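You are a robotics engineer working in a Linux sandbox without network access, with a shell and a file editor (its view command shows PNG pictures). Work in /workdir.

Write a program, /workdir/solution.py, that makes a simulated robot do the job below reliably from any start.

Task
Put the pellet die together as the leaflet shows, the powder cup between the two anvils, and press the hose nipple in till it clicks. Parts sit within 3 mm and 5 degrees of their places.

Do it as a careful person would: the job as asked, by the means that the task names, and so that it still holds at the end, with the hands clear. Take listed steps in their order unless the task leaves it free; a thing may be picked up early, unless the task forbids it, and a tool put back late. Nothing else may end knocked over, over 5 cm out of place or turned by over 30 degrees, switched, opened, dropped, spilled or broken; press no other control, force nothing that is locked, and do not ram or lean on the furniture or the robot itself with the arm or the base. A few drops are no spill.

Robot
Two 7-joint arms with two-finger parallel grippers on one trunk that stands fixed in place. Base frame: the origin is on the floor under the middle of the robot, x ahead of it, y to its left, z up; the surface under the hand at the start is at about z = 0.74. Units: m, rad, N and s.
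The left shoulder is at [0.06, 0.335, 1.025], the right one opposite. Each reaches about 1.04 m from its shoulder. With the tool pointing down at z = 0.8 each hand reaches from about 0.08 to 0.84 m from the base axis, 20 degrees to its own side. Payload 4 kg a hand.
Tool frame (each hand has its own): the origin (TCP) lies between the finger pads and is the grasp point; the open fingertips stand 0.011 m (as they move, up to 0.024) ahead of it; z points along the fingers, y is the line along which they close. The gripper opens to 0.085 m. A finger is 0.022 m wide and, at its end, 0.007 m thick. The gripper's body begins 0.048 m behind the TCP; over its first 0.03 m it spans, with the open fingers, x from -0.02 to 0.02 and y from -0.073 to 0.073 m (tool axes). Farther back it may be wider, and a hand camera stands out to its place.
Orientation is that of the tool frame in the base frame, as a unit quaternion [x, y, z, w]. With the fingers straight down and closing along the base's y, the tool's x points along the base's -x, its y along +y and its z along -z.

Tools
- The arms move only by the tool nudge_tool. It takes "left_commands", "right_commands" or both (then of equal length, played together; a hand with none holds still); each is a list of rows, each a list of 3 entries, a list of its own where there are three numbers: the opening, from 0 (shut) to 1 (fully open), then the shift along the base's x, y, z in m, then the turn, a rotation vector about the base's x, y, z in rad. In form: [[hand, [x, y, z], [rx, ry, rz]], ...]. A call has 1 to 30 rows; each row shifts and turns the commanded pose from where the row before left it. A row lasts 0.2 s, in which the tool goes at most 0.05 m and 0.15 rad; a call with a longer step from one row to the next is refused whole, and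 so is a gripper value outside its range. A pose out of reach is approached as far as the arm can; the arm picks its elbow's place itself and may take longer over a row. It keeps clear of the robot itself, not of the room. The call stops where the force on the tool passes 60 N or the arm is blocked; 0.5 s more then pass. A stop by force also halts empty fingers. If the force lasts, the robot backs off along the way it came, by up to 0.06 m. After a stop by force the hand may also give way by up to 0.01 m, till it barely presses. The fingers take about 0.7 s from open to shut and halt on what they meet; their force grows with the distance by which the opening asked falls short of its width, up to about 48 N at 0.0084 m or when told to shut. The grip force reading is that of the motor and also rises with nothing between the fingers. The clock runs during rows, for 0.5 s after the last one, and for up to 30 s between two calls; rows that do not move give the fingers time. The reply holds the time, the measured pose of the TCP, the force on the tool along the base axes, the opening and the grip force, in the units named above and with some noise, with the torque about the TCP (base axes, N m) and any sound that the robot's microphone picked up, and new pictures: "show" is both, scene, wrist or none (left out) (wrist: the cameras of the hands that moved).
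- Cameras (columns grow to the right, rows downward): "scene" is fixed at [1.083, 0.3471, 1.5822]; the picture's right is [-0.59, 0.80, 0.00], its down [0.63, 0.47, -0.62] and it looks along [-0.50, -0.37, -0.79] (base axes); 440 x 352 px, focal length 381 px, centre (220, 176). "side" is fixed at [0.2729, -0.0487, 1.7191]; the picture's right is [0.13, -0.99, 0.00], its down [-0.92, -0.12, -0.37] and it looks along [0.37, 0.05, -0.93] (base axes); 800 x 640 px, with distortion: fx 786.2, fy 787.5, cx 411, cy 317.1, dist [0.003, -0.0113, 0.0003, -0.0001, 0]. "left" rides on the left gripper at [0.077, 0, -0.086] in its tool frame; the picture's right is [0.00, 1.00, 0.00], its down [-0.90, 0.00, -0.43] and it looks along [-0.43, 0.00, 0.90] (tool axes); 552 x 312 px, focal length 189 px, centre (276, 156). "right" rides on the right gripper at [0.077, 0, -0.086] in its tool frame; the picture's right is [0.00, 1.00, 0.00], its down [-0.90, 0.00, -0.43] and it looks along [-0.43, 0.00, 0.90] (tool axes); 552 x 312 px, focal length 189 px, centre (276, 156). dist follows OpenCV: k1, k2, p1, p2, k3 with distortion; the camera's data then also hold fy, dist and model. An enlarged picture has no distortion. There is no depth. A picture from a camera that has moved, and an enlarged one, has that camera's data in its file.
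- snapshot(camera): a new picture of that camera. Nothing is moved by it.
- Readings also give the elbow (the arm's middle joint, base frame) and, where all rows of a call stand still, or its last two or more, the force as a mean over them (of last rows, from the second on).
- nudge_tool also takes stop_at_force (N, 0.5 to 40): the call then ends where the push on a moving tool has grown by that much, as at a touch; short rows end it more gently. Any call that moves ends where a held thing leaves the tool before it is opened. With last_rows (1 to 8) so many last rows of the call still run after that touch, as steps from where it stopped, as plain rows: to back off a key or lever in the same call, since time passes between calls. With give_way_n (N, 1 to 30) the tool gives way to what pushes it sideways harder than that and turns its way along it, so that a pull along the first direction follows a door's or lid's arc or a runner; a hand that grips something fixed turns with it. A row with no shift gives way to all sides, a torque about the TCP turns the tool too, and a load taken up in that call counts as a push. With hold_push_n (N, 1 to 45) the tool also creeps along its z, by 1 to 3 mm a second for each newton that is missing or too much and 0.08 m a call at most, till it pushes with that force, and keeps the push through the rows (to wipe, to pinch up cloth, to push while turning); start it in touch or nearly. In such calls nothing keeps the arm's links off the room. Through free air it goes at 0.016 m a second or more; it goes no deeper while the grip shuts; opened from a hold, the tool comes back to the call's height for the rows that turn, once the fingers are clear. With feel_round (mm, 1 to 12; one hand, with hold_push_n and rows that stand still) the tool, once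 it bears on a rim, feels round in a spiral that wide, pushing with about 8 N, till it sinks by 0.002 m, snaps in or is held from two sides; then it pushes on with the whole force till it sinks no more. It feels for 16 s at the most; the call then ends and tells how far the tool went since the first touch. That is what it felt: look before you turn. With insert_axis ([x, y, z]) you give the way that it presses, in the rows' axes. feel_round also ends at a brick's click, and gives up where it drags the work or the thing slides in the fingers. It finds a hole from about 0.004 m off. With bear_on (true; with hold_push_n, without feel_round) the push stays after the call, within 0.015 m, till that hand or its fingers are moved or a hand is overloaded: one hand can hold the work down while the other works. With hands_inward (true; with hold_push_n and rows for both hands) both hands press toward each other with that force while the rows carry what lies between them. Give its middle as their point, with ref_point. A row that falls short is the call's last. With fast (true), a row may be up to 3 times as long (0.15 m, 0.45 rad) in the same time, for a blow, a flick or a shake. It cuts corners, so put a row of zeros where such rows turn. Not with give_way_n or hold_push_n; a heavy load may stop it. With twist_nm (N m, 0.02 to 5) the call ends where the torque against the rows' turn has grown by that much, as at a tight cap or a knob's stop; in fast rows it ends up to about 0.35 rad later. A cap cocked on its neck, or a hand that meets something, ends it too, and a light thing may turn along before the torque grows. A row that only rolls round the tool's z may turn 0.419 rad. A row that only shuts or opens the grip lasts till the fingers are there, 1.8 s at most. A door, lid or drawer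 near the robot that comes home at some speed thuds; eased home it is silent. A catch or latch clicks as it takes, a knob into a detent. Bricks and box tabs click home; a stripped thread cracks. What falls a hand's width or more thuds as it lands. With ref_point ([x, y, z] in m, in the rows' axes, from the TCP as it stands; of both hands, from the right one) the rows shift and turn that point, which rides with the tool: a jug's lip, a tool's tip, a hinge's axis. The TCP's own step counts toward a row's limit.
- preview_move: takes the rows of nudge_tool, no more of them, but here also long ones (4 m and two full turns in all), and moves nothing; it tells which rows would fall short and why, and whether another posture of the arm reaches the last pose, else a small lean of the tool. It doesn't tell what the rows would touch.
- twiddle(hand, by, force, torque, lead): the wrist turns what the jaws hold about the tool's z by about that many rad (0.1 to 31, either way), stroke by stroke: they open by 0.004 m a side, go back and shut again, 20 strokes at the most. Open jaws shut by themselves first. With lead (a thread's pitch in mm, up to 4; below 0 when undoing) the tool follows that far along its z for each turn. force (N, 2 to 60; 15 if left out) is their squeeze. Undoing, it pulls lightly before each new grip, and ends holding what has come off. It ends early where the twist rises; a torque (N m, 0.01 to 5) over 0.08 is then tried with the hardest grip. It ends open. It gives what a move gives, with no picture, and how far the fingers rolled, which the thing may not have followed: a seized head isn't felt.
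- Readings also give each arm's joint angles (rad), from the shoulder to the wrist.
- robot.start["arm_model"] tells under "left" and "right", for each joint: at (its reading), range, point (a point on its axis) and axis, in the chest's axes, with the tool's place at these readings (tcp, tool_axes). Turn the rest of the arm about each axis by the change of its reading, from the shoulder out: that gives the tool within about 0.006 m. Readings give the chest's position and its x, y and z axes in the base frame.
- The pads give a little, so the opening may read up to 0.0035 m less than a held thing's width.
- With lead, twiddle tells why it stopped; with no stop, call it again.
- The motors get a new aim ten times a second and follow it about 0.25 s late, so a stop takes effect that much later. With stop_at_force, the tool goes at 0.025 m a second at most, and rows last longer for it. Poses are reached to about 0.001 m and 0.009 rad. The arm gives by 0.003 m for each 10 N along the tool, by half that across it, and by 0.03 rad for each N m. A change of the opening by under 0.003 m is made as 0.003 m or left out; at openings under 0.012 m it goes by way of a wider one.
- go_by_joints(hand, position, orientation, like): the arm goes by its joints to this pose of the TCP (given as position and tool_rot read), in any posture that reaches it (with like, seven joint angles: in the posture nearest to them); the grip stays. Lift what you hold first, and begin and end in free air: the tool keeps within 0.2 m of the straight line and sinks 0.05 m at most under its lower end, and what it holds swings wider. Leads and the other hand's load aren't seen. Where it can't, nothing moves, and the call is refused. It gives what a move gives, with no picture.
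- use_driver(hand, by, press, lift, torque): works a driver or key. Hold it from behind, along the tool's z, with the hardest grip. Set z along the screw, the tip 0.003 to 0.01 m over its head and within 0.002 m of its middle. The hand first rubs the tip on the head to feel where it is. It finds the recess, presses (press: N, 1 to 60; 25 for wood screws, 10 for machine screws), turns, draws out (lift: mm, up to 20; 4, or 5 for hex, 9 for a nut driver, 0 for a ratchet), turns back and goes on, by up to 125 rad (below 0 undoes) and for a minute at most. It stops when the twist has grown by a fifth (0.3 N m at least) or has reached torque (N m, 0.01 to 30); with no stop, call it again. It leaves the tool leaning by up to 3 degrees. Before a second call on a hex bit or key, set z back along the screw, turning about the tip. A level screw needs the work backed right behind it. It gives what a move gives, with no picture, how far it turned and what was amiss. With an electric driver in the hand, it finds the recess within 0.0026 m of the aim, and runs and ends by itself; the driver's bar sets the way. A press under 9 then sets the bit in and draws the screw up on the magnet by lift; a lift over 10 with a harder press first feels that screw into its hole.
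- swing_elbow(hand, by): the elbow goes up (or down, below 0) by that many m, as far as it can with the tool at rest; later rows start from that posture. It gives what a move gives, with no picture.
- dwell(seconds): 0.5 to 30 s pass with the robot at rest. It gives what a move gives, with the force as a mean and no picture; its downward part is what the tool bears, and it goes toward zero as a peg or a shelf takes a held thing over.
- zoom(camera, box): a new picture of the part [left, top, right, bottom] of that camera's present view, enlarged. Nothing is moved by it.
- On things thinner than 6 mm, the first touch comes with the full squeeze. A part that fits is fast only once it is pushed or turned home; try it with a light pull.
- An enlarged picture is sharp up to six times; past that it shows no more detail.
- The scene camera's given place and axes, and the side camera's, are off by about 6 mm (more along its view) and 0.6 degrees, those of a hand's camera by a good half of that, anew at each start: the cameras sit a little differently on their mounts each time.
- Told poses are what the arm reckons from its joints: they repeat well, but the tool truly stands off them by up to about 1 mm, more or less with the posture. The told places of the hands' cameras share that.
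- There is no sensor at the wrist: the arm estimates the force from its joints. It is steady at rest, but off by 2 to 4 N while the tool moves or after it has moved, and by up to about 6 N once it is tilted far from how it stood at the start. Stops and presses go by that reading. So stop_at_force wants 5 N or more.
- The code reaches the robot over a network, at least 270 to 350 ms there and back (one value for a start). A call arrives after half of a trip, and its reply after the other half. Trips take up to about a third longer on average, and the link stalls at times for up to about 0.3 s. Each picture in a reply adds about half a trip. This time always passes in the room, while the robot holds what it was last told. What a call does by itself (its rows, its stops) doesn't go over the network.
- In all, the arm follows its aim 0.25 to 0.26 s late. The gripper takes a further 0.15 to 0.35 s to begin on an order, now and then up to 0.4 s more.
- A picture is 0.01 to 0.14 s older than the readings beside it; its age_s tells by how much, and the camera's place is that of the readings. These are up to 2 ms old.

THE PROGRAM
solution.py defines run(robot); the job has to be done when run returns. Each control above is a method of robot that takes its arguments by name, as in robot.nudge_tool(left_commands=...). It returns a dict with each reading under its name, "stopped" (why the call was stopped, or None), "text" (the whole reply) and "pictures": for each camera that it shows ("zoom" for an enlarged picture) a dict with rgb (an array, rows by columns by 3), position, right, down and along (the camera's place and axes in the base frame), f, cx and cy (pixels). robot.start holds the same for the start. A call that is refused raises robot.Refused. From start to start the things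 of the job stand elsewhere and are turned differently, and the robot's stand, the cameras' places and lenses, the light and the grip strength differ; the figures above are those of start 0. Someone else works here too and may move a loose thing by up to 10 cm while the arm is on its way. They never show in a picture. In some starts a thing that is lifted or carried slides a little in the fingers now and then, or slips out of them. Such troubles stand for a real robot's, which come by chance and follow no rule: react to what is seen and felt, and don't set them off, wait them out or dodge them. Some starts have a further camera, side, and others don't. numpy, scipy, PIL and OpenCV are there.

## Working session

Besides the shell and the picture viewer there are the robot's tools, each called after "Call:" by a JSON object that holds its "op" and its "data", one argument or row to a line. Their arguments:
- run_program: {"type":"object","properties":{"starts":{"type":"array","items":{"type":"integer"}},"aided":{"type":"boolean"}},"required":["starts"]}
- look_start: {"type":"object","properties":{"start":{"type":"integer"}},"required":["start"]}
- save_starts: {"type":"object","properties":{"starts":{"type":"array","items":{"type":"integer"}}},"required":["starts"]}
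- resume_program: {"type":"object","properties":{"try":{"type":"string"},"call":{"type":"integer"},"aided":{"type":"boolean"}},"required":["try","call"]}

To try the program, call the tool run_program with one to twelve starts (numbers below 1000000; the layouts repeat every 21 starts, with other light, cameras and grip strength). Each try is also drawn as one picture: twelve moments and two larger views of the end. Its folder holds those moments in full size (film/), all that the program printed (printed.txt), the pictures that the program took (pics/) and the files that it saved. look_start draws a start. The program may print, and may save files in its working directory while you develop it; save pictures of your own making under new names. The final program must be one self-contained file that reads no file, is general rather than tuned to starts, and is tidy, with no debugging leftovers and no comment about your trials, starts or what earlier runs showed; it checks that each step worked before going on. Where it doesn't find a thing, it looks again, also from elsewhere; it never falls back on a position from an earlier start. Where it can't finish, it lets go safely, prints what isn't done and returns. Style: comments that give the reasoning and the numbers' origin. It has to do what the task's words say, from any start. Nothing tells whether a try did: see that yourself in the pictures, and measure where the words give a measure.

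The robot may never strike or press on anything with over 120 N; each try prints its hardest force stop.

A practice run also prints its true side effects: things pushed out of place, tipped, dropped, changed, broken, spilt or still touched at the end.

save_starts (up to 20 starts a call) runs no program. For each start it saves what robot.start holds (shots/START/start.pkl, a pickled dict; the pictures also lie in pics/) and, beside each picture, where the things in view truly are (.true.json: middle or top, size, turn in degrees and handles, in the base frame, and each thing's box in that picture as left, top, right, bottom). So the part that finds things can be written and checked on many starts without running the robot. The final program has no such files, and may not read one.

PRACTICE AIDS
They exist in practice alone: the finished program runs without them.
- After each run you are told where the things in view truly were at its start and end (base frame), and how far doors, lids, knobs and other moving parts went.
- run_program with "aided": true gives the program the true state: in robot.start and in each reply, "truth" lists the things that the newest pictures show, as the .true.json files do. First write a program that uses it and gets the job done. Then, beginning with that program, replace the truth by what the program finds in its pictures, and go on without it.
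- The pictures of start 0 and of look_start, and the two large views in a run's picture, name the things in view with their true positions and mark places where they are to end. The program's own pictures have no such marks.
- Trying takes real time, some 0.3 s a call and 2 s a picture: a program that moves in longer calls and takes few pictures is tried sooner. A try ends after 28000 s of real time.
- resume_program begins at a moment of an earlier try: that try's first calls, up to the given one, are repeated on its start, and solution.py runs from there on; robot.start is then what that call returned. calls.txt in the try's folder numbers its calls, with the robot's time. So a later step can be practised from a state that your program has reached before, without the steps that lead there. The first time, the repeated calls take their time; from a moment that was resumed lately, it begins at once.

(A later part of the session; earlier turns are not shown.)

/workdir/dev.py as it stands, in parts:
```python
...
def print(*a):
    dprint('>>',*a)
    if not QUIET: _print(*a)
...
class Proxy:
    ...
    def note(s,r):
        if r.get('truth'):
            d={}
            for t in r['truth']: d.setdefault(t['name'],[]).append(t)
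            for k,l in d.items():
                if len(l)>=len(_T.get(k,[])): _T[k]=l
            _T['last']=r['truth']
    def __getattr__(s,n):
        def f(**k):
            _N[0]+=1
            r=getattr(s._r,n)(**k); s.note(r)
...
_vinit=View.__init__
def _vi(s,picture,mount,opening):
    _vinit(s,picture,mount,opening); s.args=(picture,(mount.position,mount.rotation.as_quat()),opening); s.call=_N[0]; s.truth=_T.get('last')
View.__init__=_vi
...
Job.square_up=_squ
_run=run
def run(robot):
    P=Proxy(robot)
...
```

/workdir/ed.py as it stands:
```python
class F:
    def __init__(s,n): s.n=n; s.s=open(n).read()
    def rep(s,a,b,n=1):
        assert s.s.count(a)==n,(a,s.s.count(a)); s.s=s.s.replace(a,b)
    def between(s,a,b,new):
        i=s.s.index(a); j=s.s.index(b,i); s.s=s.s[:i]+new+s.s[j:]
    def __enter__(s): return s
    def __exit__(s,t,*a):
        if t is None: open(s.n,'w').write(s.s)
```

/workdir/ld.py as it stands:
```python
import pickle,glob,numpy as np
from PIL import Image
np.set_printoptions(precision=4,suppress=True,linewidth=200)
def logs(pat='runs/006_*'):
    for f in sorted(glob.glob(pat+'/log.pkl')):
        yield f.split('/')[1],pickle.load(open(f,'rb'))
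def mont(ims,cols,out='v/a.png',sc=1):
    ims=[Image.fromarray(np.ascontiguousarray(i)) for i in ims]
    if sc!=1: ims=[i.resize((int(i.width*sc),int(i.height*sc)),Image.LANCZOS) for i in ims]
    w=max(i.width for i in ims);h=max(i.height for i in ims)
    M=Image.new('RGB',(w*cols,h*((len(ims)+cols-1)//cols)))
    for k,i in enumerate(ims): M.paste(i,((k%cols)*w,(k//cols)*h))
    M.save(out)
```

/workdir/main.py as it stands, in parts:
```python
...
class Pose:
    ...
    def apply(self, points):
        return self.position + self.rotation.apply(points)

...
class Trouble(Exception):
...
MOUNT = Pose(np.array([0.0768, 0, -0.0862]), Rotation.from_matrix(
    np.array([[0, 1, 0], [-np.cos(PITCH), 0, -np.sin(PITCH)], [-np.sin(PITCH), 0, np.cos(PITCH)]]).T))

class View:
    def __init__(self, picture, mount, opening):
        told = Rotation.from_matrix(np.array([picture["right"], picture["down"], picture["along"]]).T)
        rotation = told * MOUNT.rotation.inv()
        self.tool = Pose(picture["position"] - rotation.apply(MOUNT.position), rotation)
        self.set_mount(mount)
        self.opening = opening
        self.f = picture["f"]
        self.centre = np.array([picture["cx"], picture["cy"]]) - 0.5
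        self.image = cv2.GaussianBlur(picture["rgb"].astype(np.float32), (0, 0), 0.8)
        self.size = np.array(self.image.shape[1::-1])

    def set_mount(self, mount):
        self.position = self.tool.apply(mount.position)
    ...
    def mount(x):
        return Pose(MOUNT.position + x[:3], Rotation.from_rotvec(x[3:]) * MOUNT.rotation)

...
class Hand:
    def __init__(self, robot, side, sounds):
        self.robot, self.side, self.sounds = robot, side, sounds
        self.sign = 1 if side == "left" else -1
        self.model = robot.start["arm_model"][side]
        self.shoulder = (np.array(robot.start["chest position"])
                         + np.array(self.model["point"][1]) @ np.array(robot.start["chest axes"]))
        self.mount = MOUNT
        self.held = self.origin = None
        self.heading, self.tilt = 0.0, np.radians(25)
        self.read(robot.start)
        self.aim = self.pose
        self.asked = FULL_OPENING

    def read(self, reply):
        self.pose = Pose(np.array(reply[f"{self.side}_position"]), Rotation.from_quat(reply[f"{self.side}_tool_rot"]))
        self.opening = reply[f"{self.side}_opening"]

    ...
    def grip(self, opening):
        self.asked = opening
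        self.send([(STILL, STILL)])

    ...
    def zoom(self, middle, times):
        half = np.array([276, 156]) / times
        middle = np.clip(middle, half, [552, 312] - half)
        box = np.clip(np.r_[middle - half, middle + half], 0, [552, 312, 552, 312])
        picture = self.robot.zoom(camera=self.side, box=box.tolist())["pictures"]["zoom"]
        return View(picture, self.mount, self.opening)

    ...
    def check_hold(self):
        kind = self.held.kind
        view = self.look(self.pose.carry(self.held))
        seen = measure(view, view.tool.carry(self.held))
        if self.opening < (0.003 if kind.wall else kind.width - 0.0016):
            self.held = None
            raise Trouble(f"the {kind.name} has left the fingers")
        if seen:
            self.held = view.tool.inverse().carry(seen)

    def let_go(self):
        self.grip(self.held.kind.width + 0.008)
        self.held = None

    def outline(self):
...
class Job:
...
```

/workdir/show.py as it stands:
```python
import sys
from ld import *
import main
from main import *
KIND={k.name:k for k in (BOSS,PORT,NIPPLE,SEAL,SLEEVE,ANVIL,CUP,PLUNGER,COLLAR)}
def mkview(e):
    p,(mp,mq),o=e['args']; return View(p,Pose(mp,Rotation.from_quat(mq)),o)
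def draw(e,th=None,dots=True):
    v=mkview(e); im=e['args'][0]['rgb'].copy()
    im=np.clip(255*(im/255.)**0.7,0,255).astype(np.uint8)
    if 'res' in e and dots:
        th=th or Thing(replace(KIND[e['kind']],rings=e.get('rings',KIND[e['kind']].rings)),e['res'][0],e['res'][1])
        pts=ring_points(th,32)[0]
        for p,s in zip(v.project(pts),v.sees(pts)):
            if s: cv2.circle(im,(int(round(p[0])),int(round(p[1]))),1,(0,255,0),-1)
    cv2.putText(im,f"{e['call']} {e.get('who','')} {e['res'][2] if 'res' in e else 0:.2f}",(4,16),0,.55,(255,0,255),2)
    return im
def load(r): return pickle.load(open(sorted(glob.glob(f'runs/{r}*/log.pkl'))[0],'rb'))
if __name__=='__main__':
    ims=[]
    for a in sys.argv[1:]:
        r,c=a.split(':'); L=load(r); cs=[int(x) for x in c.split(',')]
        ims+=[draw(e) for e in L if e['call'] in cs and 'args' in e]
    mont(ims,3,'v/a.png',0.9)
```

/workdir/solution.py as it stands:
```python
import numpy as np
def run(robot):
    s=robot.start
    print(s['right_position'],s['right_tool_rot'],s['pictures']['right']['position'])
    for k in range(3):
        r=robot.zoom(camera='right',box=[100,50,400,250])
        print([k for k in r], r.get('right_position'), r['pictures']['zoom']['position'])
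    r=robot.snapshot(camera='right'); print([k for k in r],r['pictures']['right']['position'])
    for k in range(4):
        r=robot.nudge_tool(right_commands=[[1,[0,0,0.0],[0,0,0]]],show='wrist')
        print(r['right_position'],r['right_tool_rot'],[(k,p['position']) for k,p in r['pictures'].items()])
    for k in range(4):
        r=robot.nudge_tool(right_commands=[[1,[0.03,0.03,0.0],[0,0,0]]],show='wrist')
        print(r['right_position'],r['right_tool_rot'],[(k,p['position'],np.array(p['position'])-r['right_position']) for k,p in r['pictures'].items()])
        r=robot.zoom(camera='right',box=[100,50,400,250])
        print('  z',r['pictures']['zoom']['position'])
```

```bash
cd /workdir && for s in 4 64 66 71 72; do echo == $s; ./lg 021_start$s | grep -n -B3 -A4 -E "left the tool|left the fingers" | grep -vE "search" | cut -c1-210 | head -42; done
```

```text
== 4
62-#58 t99.2 l n1 ask0.0  [0.7042 0.3607 0.7795] F [-0.3 -0.5 1.0] o 0.0104 g 57.2 
63-#59 t100.6 l n3 ask0.0  [0.7036 0.3611 0.8007] F [-1.6 -1.4 -1.6] o 0.0104 g 56.8 
64-#60 MEAS check_hold seal ok sup 0.78 top [0.7055 0.3414 0.7797] d [-2.3 -0.5 -0.4] lean 1.3 err [-0.6  0.3 -0.8] tt 1
65:#61 t102.8 l n13 ask0.0  [0.6919 0.3046 0.8452] F [-1.1 -0.6 -0.1] o 0.0 g 42.0 stopped in row 5 (left hand): the held thing left the tool; the commanded pose is now the measured one
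66->> Trying again: the left hand was held up on its way.
67-#62 t105.5 l n9 ask0.0  [0.6465 0.0844 0.8455] F [-0.5 0.9 -1.4] o 0.0 g 41.7 
68-#63 MEAS check_hold seal NO sup 0.14 top [0.6424 0.0642 0.8161] d [ 2.1 -1.2 -8.4] lean 15.1 err [ -56.9 -274.2   57.7] tt 0
69:>> Trying again: the base seal has left the fingers.
70-#64 t107.5 l n2 ask50.0  [0.6505 0.0827 0.8445] F [-1.5 0.2 -0.4] o 0.0504 g 0.1 
71-#65 MEAS inspect seal NO sup 0.10 top [0.6884 0.0661 0.7604] d [-6.9 -2.6 -6.1] lean 16.0 err [ -11.1 -273.4    2. ] tt 0
72-PEEK 65 []
73-#66 t109.4 l n2 ask50.0  [0.6506 0.0825 0.8416] F [-1.3 0.3 0.1] o 0.0504 g 0.1 
--
116-#105 t162.6 l n5 ask39.0 {'saf': 6} [0.6952 0.0698 0.801] F [0.2 0.0 -1.0] o 0.0396 g 0.2 stopped in row 5 (left hand): FORCE
117-#106 t165.9 l n10 ask39.0 {'hold_push_n': 15 'give_way_n': 3} [0.6978 0.0697 0.7964] F [-1.4 1.9 14.4] o 0.0372 g 4.5 
118-#107 t168.7 l n10 ask39.0 {'hold_push_n': 25 'give_way_n': 3} [0.6986 0.0693 0.789] F [-4.5 1.5 25.1] o 0.0376 g 4.1 
119:#108 t170.6 l n5 ask39.0  [0.696 0.0697 0.7892] F [-2.6 1.6 0.1] o 0.0372 g 0.0 stopped in row 2 (left hand): the held thing left the tool; the commanded pose is now the measured one
120-#109 t172.2 l n4 ask39.0  [0.6991 0.0687 0.8293] F [-3.1 0.2 -2.1] o 0.0404 g 0.2 
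121-#110 t174.0 l n5 ask50.0  [0.6821 0.1409 0.8402] F [-0.8 0.4 -2.2] o 0.0504 g 0.0 
122-#111 MEAS inspect seal ok sup 0.96 top [0.6954 0.0688 0.7662] d [ 0.4 -0.4  0. ] lean 0.3 err [-0.6  0.8 -0.3] tt 0
123-PEEK 111 [('seal' [0.696 0.068 0.764] 0)]
--
178-#155 t240.0 r n1 ask28.5  [0.6772 -0.1791 0.7772] F [-1.1 -0.7 1.4] o 0.0316 g 20.9 
179-#156 t241.4 r n3 ask28.5  [0.6782 -0.1792 0.7995] F [-0.5 -0.2 -0.2] o 0.0316 g 20.5 
180-#157 MEAS check_hold cup ok sup 1.00 top [ 0.6797 -0.1791  0.7809] d [0.2 0.5 0.3] lean 0.1 err [-0.2 -0.1  0.9] tt 0
181:#158 t243.6 r n12 ask28.5  [0.6738 -0.1404 0.8728] F [-2.6 -1.8 1.1] o 0.0288 g 0.0 stopped in row 5 (right hand): the held thing left the tool; the commanded pose is now the measured one
182->> Trying again: the right hand was held up on its way.
183-#159 t246.0 r n8 ask28.5  [0.6519 0.0393 0.8725] F [-2.4 -0.5 -0.1] o 0.0288 g 0.1 
184-#160 MEAS check_hold cup NO sup 0.11 top [0.6493 0.0433 0.8597] d [-4.   3.6  5.8] lean 14.6 err [-30.5 219.2  91.9] tt 90
185:>> Trying again: the powder cup has left the fingers.
186-#161 t248.9 r n2 ask50.0  [0.6519 0.0391 0.8726] F [-2.4 -0.5 -0.4] o 0.05 g 0.2 
187-#162 MEAS inspect cup ok sup 0.98 top [0.6955 0.0678 0.7885] d [ -0.   -0.3 -13.2] lean 1.7 err [ 14.6 242.7  20.5] tt 90
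188-PEEK 162 []
189-#163 MEAS inspect anvil ok sup 1.00 top [0.6955 0.0678 0.7896] d [-0.  -0.3 -0.1] lean 0.1 err [-0.5 -0.2 -0.4] tt 0
== 64
28-#33 t51.6 r n1 ask0.0  [0.7427 -0.2614 0.7906] F [0.3 -0.3 -1.5] o 0.0161 g 45.1 
29-#34 t53.0 r n3 ask0.0  [0.7433 -0.2615 0.8138] F [0.0 -0.8 -2.6] o 0.0161 g 0.2 
30-#35 MEAS check_hold nipple ok sup 0.88 top [ 0.7446 -0.2614  0.8092] d [-0.2 -0.1 -3.9] lean 0.7 err [-0.5  0.4 -0.3] tt 1
31:#36 t55.1 r n8 ask0.0  [0.7142 -0.2257 0.8624] F [1.8 -0.4 -2.7] o 0.0 g 34.4 stopped in row 4 (right hand): the held thing left the tool; the commanded pose is now the measured one
32->> Trying again: the right hand was held up on its way.
33-#37 t57.1 r n6 ask0.0  [0.6529 -0.1445 0.8633] F [2.2 -0.5 -2.0] o 0.0 g 34.3 
34-#38 MEAS check_hold nipple NO sup 0.00 top [ 0.6547 -0.1445  0.8591] d [0. 0. 0.] lean 0.4 err [-89.3 117.4  68.6] tt 0
35:>> Trying again: the hose nipple has left the fingers.
36-#39 t58.9 r n2 ask50.0  [0.6533 -0.1448 0.8437] F [1.2 0.1 -2.2] o 0.0499 g 0.1 
37-#40 MEAS inspect nipple NO sup 0.53 top [ 0.701  -0.1288  0.8148] d [-1.8 -0.2 21.8] lean 2.4 err [-42.3 132.8  24.3] tt 0
38-PEEK 40 []
39-#41 t61.1 r n2 ask50.0  [0.6536 -0.1438 0.8416] F [1.1 0.7 -2.0] o 0.0499 g 0.0 
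--
97-#93 t138.4 l n1 ask0.0  [0.7021 0.1931 0.7816] F [1.0 0.9 1.7] o 0.0091 g 44.9 
98-#94 t139.8 l n3 ask0.0  [0.7007 0.1922 0.8013] F [-0.3 0.9 -1.3] o 0.0089 g 44.4 
99-#95 MEAS check_hold seal ok sup 0.86 top [0.6949 0.1726 0.7781] d [-3.3  0.8  0.2] lean 3.5 err [-0.1  1.7 -0.4] tt 4
100:#96 t142.7 l n12 ask0.0  [0.679 0.028 0.8483] F [-0.5 0.2 0.3] o 0.0 g 35.5 stopped in row 9 (left hand): the held thing left the tool; the commanded pose is now the measured one
101->> Trying again: the left hand was held up on its way.
102-#97 t144.5 l n5 ask0.0  [0.6673 -0.0521 0.8483] F [-1.2 0.0 -0.4] o 0.0 g 36.2 
103-#98 MEAS check_hold seal NO sup 0.08 top [ 0.6534 -0.0651  0.8174] d [-2.2  4.2 -8.1] lean 10.8 err [ -48.8 -197.5   63.9] tt 161
104:>> Trying again: the base seal has left the fingers.
105-#99 t147.2 l n2 ask50.0  [0.6684 -0.0528 0.8446] F [-2.2 -0.3 0.1] o 0.0499 g 0.1 
106-#100 MEAS inspect seal NO sup 0.14 top [ 0.7034 -0.0803  0.7598] d [-5.9 -1.8 -6.4] lean 13.5 err [   0.8 -212.3    6.4] tt 161
107-PEEK 100 []
108-#101 t149.2 l n2 ask50.0  [0.6684 -0.0525 0.8408] F [-1.5 -0.4 1.4] o 0.0499 g 0.1 
--
153-#142 t212.2 r n5 ask39.0 {'saf': 6} [0.7106 -0.0803 0.7996] F [0.4 -1.5 0.5] o 0.0389 g 0.0 stopped in row 5 (right hand): FORCE
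154-#143 t215.0 r n10 ask39.0 {'hold_push_n': 15 'give_way_n': 3} [0.7114 -0.0797 0.7894] F [-1.9 -1.7 11.6] o 0.0391 g 2.0 
155-#144 t217.8 r n10 ask39.0 {'hold_push_n': 25 'give_way_n': 3} [0.712 -0.08 0.7894] F [-2.4 -1.7 24.5] o 0.0401 g 5.9 
156:#145 t219.4 r n5 ask39.0  [0.7112 -0.0799 0.7896] F [-0.3 -0.9 -0.8] o 0.0389 g 0.0 stopped in row 2 (right hand): the held thing left the tool; the commanded pose is now the measured one
157-#146 t221.0 r n4 ask39.0  [0.7118 -0.0795 0.8301] F [-0.5 0.9 -1.9] o 0.0389 g 0.1 
158-#147 t223.0 r n5 ask50.0  [0.713 -0.1597 0.8408] F [0.2 1.2 -1.2] o 0.0497 g 0.1 
159-#148 MEAS inspect seal ok sup 0.93 top [ 0.7109 -0.0797  0.7661] d [ 0.2 -1.4 -0.7] lean 0.6 err [-0.   0.2 -0.4] tt 180
160-PEEK 148 [('seal' [0.711 -0.08 0.764] 180)]
--
294-#256 t381.9 l n1 ask41.0  [0.7707 0.3231 0.7697] F [-2.3 0.7 5.7] o 0.0451 g 17.0 
295-#257 t383.4 l n3 ask41.0  [0.7702 0.323 0.7881] F [-0.6 0.3 -2.9] o 0.0449 g 16.1 
296-#258 MEAS check_hold collar ok sup 0.88 top [0.7715 0.3245 0.7681] d [ 1.  -0.1 -1.1] lean 0.8 err [-0.4  1.4  0.1] tt 1
297:#259 t386.8 l n20 ask41.0  [0.7303 0.1758 0.9101] F [-1.0 -1.4 -0.5] o 0.0401 g 0.0 heard: thud | stopped in row 11 (left hand): the held thing left the tool; the commanded pose is now the measured one
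298->> Trying again: the left hand was held up on its way.
299-#260 t389.8 l n10 ask41.0  [0.6688 -0.0542 0.9104] F [-0.1 0.6 -1.5] o 0.0401 g 0.1 
300-#261 MEAS check_hold collar NO sup 0.08 top [ 0.6778 -0.0566  0.8997] d [ 8.1 -2.5  9.4] lean 14.5 err [ -54.2 -227.4  139.8] tt 12
== 66
24-#27 t47.2 r n1 ask0.0  [0.7133 -0.1605 0.789] F [0.5 -0.6 0.9] o 0.0159 g 51.6 
25-#28 t48.6 r n3 ask0.0  [0.7134 -0.1605 0.8108] F [0.1 1.2 -0.7] o 0.0092 g 51.0 
26-#29 MEAS check_hold nipple NO sup 0.33 top [ 0.7155 -0.1653  0.7995] d [ 1.1 -5.4 -8.4] lean 15.2 err [-3.9 -8.3  7.7] tt 1
27:>> Trying again: the hose nipple has left the fingers.
28-#30 t52.2 r n8 ask50.0  [0.684 -0.0249 0.8438] F [1.3 -0.3 0.6] o 0.0503 g 0.0 
29-#31 MEAS inspect nipple NO sup 0.32 top [ 0.7319 -0.0119  0.7775] d [  0.   -0.2 -15.5] lean 1.3 err [ 17.3 148.4 -13. ] tt 0
30-PEEK 31 []
31-#32 t54.5 r n2 ask50.0  [0.6841 -0.025 0.8408] F [0.6 -0.9 0.8] o 0.0503 g 0.0 
== 71
70-#68 MEAS aim_at seal ok sup 0.89 top [0.6734 0.1966 0.7586] d [0.4 0.3 0.7] lean 0.8 err [-0.6  0.5  0.1] tt 0
71-#69 t115.1 l n5 ask24.5 {'saf': 8} [0.6737 0.2161 0.7795] F [1.7 -0.4 0.5] o 0.0244 g 0.0 
72-#70 t116.8 l n1 ask0.0  [0.675 0.2174 0.7821] F [1.5 0.6 4.0] o 0.0093 g 53.6 
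73:#71 t118.2 l n3 ask0.0  [0.6733 0.2165 0.8017] F [1.2 -0.1 -0.9] o 0.0 g 39.8 stopped in row 3 (left hand): the held thing left the tool; the commanded pose is now the measured one
74-#72 MEAS check_hold seal ok sup 0.83 top [0.667  0.1994 0.7693] d [-4.8  3.6 -9.6] lean 7.5 err [ 2.   1.7 10.8] tt 0
75:>> Trying again: the base seal has left the fingers.
76-#73 t121.7 l n11 ask50.0  [0.6061 -0.0005 0.844] F [2.9 -0.4 1.5] o 0.0499 g 0.0 
77-#74 MEAS inspect seal NO sup 0.12 top [ 0.6584 -0.0164  0.7589] d [ 4.1 -6.1 -7.7] lean 15.3 err [  -6.1 -214.7    0.5] tt 0
78-PEEK 74 []
79-#75 t123.7 l n2 ask50.0  [0.6064 -0.0002 0.8408] F [2.0 -0.3 1.7] o 0.0499 g 0.0 
--
279-#251 t384.3 r n1 ask20.0  [0.7758 -0.0271 0.79] F [-0.2 2.4 2.4] o 0.0319 g 53.6 
280-#252 t385.9 r n3 ask20.0  [0.7753 -0.0267 0.8143] F [-1.7 0.5 7.2] o 0.0275 g 9.0 
281-#253 MEAS check_hold plunger NO sup 0.25 top [ 0.7833 -0.0229  0.821 ] d [6.2 2.8 5. ] lean 11.4 err [-0.4  3.7 31.5] tt 0
282:>> Trying again: the die plunger has left the fingers.
283-#254 t389.7 r n11 ask50.0  [0.6142 -0.028 0.9095] F [0.3 1.0 1.3] o 0.0499 g 0.1 
284-#255 MEAS inspect plunger NO sup 0.52 top [ 0.654  -0.0112  0.8568] d [ 0.  -0.2 -9.1] lean 3.6 err [-124.    12.5   66.8] tt 0
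285-PEEK 255 []
286-#256 MEAS inspect anvil ok sup 0.86 top [ 0.6543 -0.0111  0.8158] d [ 0.3  0.  -0.1] lean 0.2 err [-0.7 -0.1 -0.2] tt 0
== 72
87-#78 t129.1 l n5 ask39.0 {'saf': 6} [0.6844 0.0531 0.7989] F [0.2 -0.8 6.6] o 0.0387 g 0.1 
88-#79 t132.0 l n10 ask39.0 {'hold_push_n': 15 'give_way_n': 3} [0.6847 0.0531 0.7888] F [-1.9 0.8 13.8] o 0.0391 g 0.9 
89-#80 t134.8 l n10 ask39.0 {'hold_push_n': 25 'give_way_n': 3} [0.6855 0.0535 0.7885] F [-3.2 0.1 24.7] o 0.04 g 4.5 
90:#81 t136.5 l n5 ask39.0  [0.6833 0.0533 0.7886] F [-0.4 -1.6 1.9] o 0.0387 g 0.1 stopped in row 3 (left hand): the held thing left the tool; the commanded pose is now the measured one
91-#82 t138.2 l n4 ask39.0  [0.685 0.0532 0.8297] F [0.2 -0.1 1.5] o 0.0387 g 0.0 
92-#83 t140.0 l n5 ask50.0  [0.6353 0.1172 0.8406] F [-1.1 0.3 2.1] o 0.0499 g 0.1 
93-#84 MEAS inspect seal ok sup 0.92 top [0.6845 0.0532 0.7664] d [ 0.4 -0.6 -0.1] lean 0.1 err [-0.5  0.2 -0.1] tt 0
94-PEEK 84 [('seal' [0.685 0.053 0.764] 0)]
--
174-#148 t240.3 r n1 ask26.0  [0.6957 -0.2353 0.7779] F [-1.3 1.1 -1.2] o 0.0316 g 27.9 
175-#149 t241.8 r n3 ask26.0  [0.6953 -0.2356 0.8002] F [-1.0 2.9 -2.1] o 0.0316 g 27.9 
176-#150 MEAS check_hold anvil ok sup 0.91 top [ 0.6965 -0.2353  0.7817] d [0.4 0.5 0.4] lean 0.4 err [-0.5 -0.3 -0.3] tt 0
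177:#151 t245.0 r n13 ask26.0  [0.656 -0.0519 0.8707] F [-1.6 3.1 0.0] o 0.0248 g 0.1 heard: thud | stopped in row 10 (right hand): the held thing left the tool; the commanded pose is now the measured one
178->> Trying again: the right hand was held up on its way.
179-#152 t247.0 r n5 ask26.0  [0.6406 0.0267 0.8708] F [-1.5 1.8 -2.5] o 0.0248 g 0.1 
180-#153 MEAS check_hold anvil NO sup 0.23 top [0.6429 0.0319 0.8608] d [1.6 5.5 8.1] lean 2.2 err [-42.1 -21.8  70.8] tt 0
181:>> Trying again: the die anvil has left the fingers.
182-#154 t249.1 r n2 ask50.0  [0.6422 0.027 0.8675] F [-3.6 3.8 -1.5] o 0.0499 g 0.0 
183-#155 MEAS inspect anvil ok sup 0.85 top [0.6847 0.0533 0.8036] d [  0.3  -0.1 -12.1] lean 4.7 err [-0.8 -1.  13.6] tt 0
184-PEEK 155 [('anvil' [0.685 0.054 0.783] 0)]
185-#156 MEAS inspect cup ok sup 0.95 top [0.6847 0.0532 0.8024] d [ 0.2 -0.2  0.7] lean 0.0 err [-0.3  0.2  0.4] tt 0
```

```bash
cd /workdir && cp main.py main_v3.py && python - <<'E'
from ed import F
with F('main.py') as f:
    f.rep('''class View:
    def __init__(self, picture, mount, opening):
        told = Rotation.from_matrix(np.array([picture["right"], picture["down"], picture["along"]]).T)
        rotation = told * MOUNT.rotation.inv()
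        self.tool = Pose(picture["position"] - rotation.apply(MOUNT.position), rotation)
''','''def tool_rotation(picture):
    return Rotation.from_matrix(np.array([picture["right"], picture["down"], picture["along"]]).T) * MOUNT.rotation.inv()


class View:
    def __init__(self, picture, told, mount, opening):
        rotation = tool_rotation(picture)
        self.tool = Pose(picture["position"] - rotation.apply(told), rotation)
''')
    f.rep('''        self.read(robot.start)
        self.aim = self.pose
''','''        self.read(robot.start)
        picture = robot.start["pictures"][side]
        self.told = tool_rotation(picture).inv().apply(picture["position"] - self.pose.position)
        self.aim = self.pose
''')
    f.rep('return View(picture, self.mount, self.opening)','return View(picture, self.told, self.mount, self.opening)')
    f.rep('''        self.sounds += re.findall(r"\\w+", " ".join(re.findall(r"heard:(.*)", reply["text"])))
''','''        self.sounds += re.findall(r"\\w+", " ".join(re.findall(r"heard:(.*)", reply["text"])))
        if self.held and "left the tool" in (reply["stopped"] or ""):
            self.aim = self.pose
            self.lose()
''')
    f.rep('''            self.held = None
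            raise Trouble(f"the {kind.name} has left the fingers")
''','''            self.lose()
''')
    f.rep('''    def let_go(self):
        self.grip(self.held.kind.width + 0.008)
        self.held = None
''','''    def lose(self):
        lost, self.held = self.held, None
        raise Trouble(f"the {lost.kind.name} has slipped out of the fingers")

    def let_go(self):
        released, self.held = self.held, None
        self.grip(released.kind.width + 0.008)
''')
with F('dev.py') as f:
    f.rep('''def _vi(s,picture,mount,opening):
    _vinit(s,picture,mount,opening); s.args=(picture,(mount.position,mount.rotation.as_quat()),opening)''','''def _vi(s,picture,told,mount,opening):
    _vinit(s,picture,told,mount,opening); s.args=(picture,(mount.position,mount.rotation.as_quat()),opening,told)''')
    f.rep("_run=run\n",'''_sv=Job.survey
def _surv(s,needed):
    try: _sv(s,needed)
    finally:
        if s.done or _N[0]>40: print('  lies',[(t['name'].split()[-1],t['centre'],t['tilt']) for t in _T.get('all',{}).values() if needed.name in t['name']])
Job.survey=_surv
_run=run
''')
    f.rep("            _T['last']=r['truth']\n","            _T['last']=r['truth']\n            for k,l in d.items():\n                for i,t in enumerate(l): _T.setdefault('all',{})[k,i]=t\n")
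with F('show.py') as f:
    f.rep("p,(mp,mq),o=e['args']; return View(p,Pose(mp,Rotation.from_quat(mq)),o)","p,(mp,mq),o,*t=e['args']; return View(p,t[0] if t else MOUNT.position,Pose(mp,Rotation.from_quat(mq)),o)")
E
grep -h "left the tool" runs/021_start4/calls.txt | head -3; cat main.py dev.py > solution.py; python -c "import solution"; python - <<'E'
import pickle
L=pickle.load(open('/workdir/runs/021_start4/log.pkl','rb'))
print(L[-1]['truth'])
E
```

```text
[{'name': 'die base', 'centre': [0.696, 0.068, 0.758], 'size': [0.13, 0.09, 0.036], 'yaw': -105.0, 'tilt': 0, 'foot_top_z': [0.74, 0.776]}, {'name': 'base seal', 'centre': [0.696, 0.068, 0.764], 'size': [0.052, 0.052, 0.005], 'yaw': -159.0, 'tilt': 0, 'foot_top_z': [0.762, 0.767]}, {'name': 'die sleeve', 'centre': [0.696, 0.068, 0.796], 'size': [0.052, 0.052, 0.058], 'yaw': 132.0, 'tilt': 0, 'foot_top_z': [0.767, 0.825]}, {'name': 'sealing collar', 'centre': [0.685, 0.417, 0.751], 'size': [0.046, 0.046, 0.01], 'yaw': 104.0, 'tilt': 0, 'foot_top_z': [0.746, 0.756]}, {'name': 'die anvil', 'centre': [0.696, 0.068, 0.783], 'size': [0.032, 0.032, 0.014], 'yaw': -73.0, 'tilt': 0, 'foot_top_z': [0.776, 0.79]}, {'name': 'die anvil', 'centre': [0.765, -0.185, 0.753], 'size': [0.032, 0.032, 0.014], 'yaw': -90.0, 'tilt': 0, 'foot_top_z': [0.746, 0.76]}, {'name': 'garnet powder cup', 'centre': [0.681, -0.175, 0.762], 'size': [0.032, 0.032, 0.012], 'yaw': 152.0, 'tilt': 90, 'foot_top_z': [0.741, 0.783]}, {'name': 'die plunger', 'centre': [0.811, 0.048, 0.765], 'size': [0.032, 0.032, 0.05], 'yaw': 121.0, 'tilt': 0, 'foot_top_z': [0.74, 0.79]}, {'name': 'hose nipple', 'centre': [0.683, 0.02, 0.773], 'size': [0.016, 0.016, 0.041], 'yaw': -78.0, 'tilt': 0, 'foot_top_z': [0.752, 0.793]}, {'name': 'sleeve board', 'centre': [0.765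, 0.363, 0.747], 'size': [0.15, 0.21, 0.014], 'yaw': -99.0, 'tilt': 0, 'foot_top_z': [0.74, 0.754]}]
```

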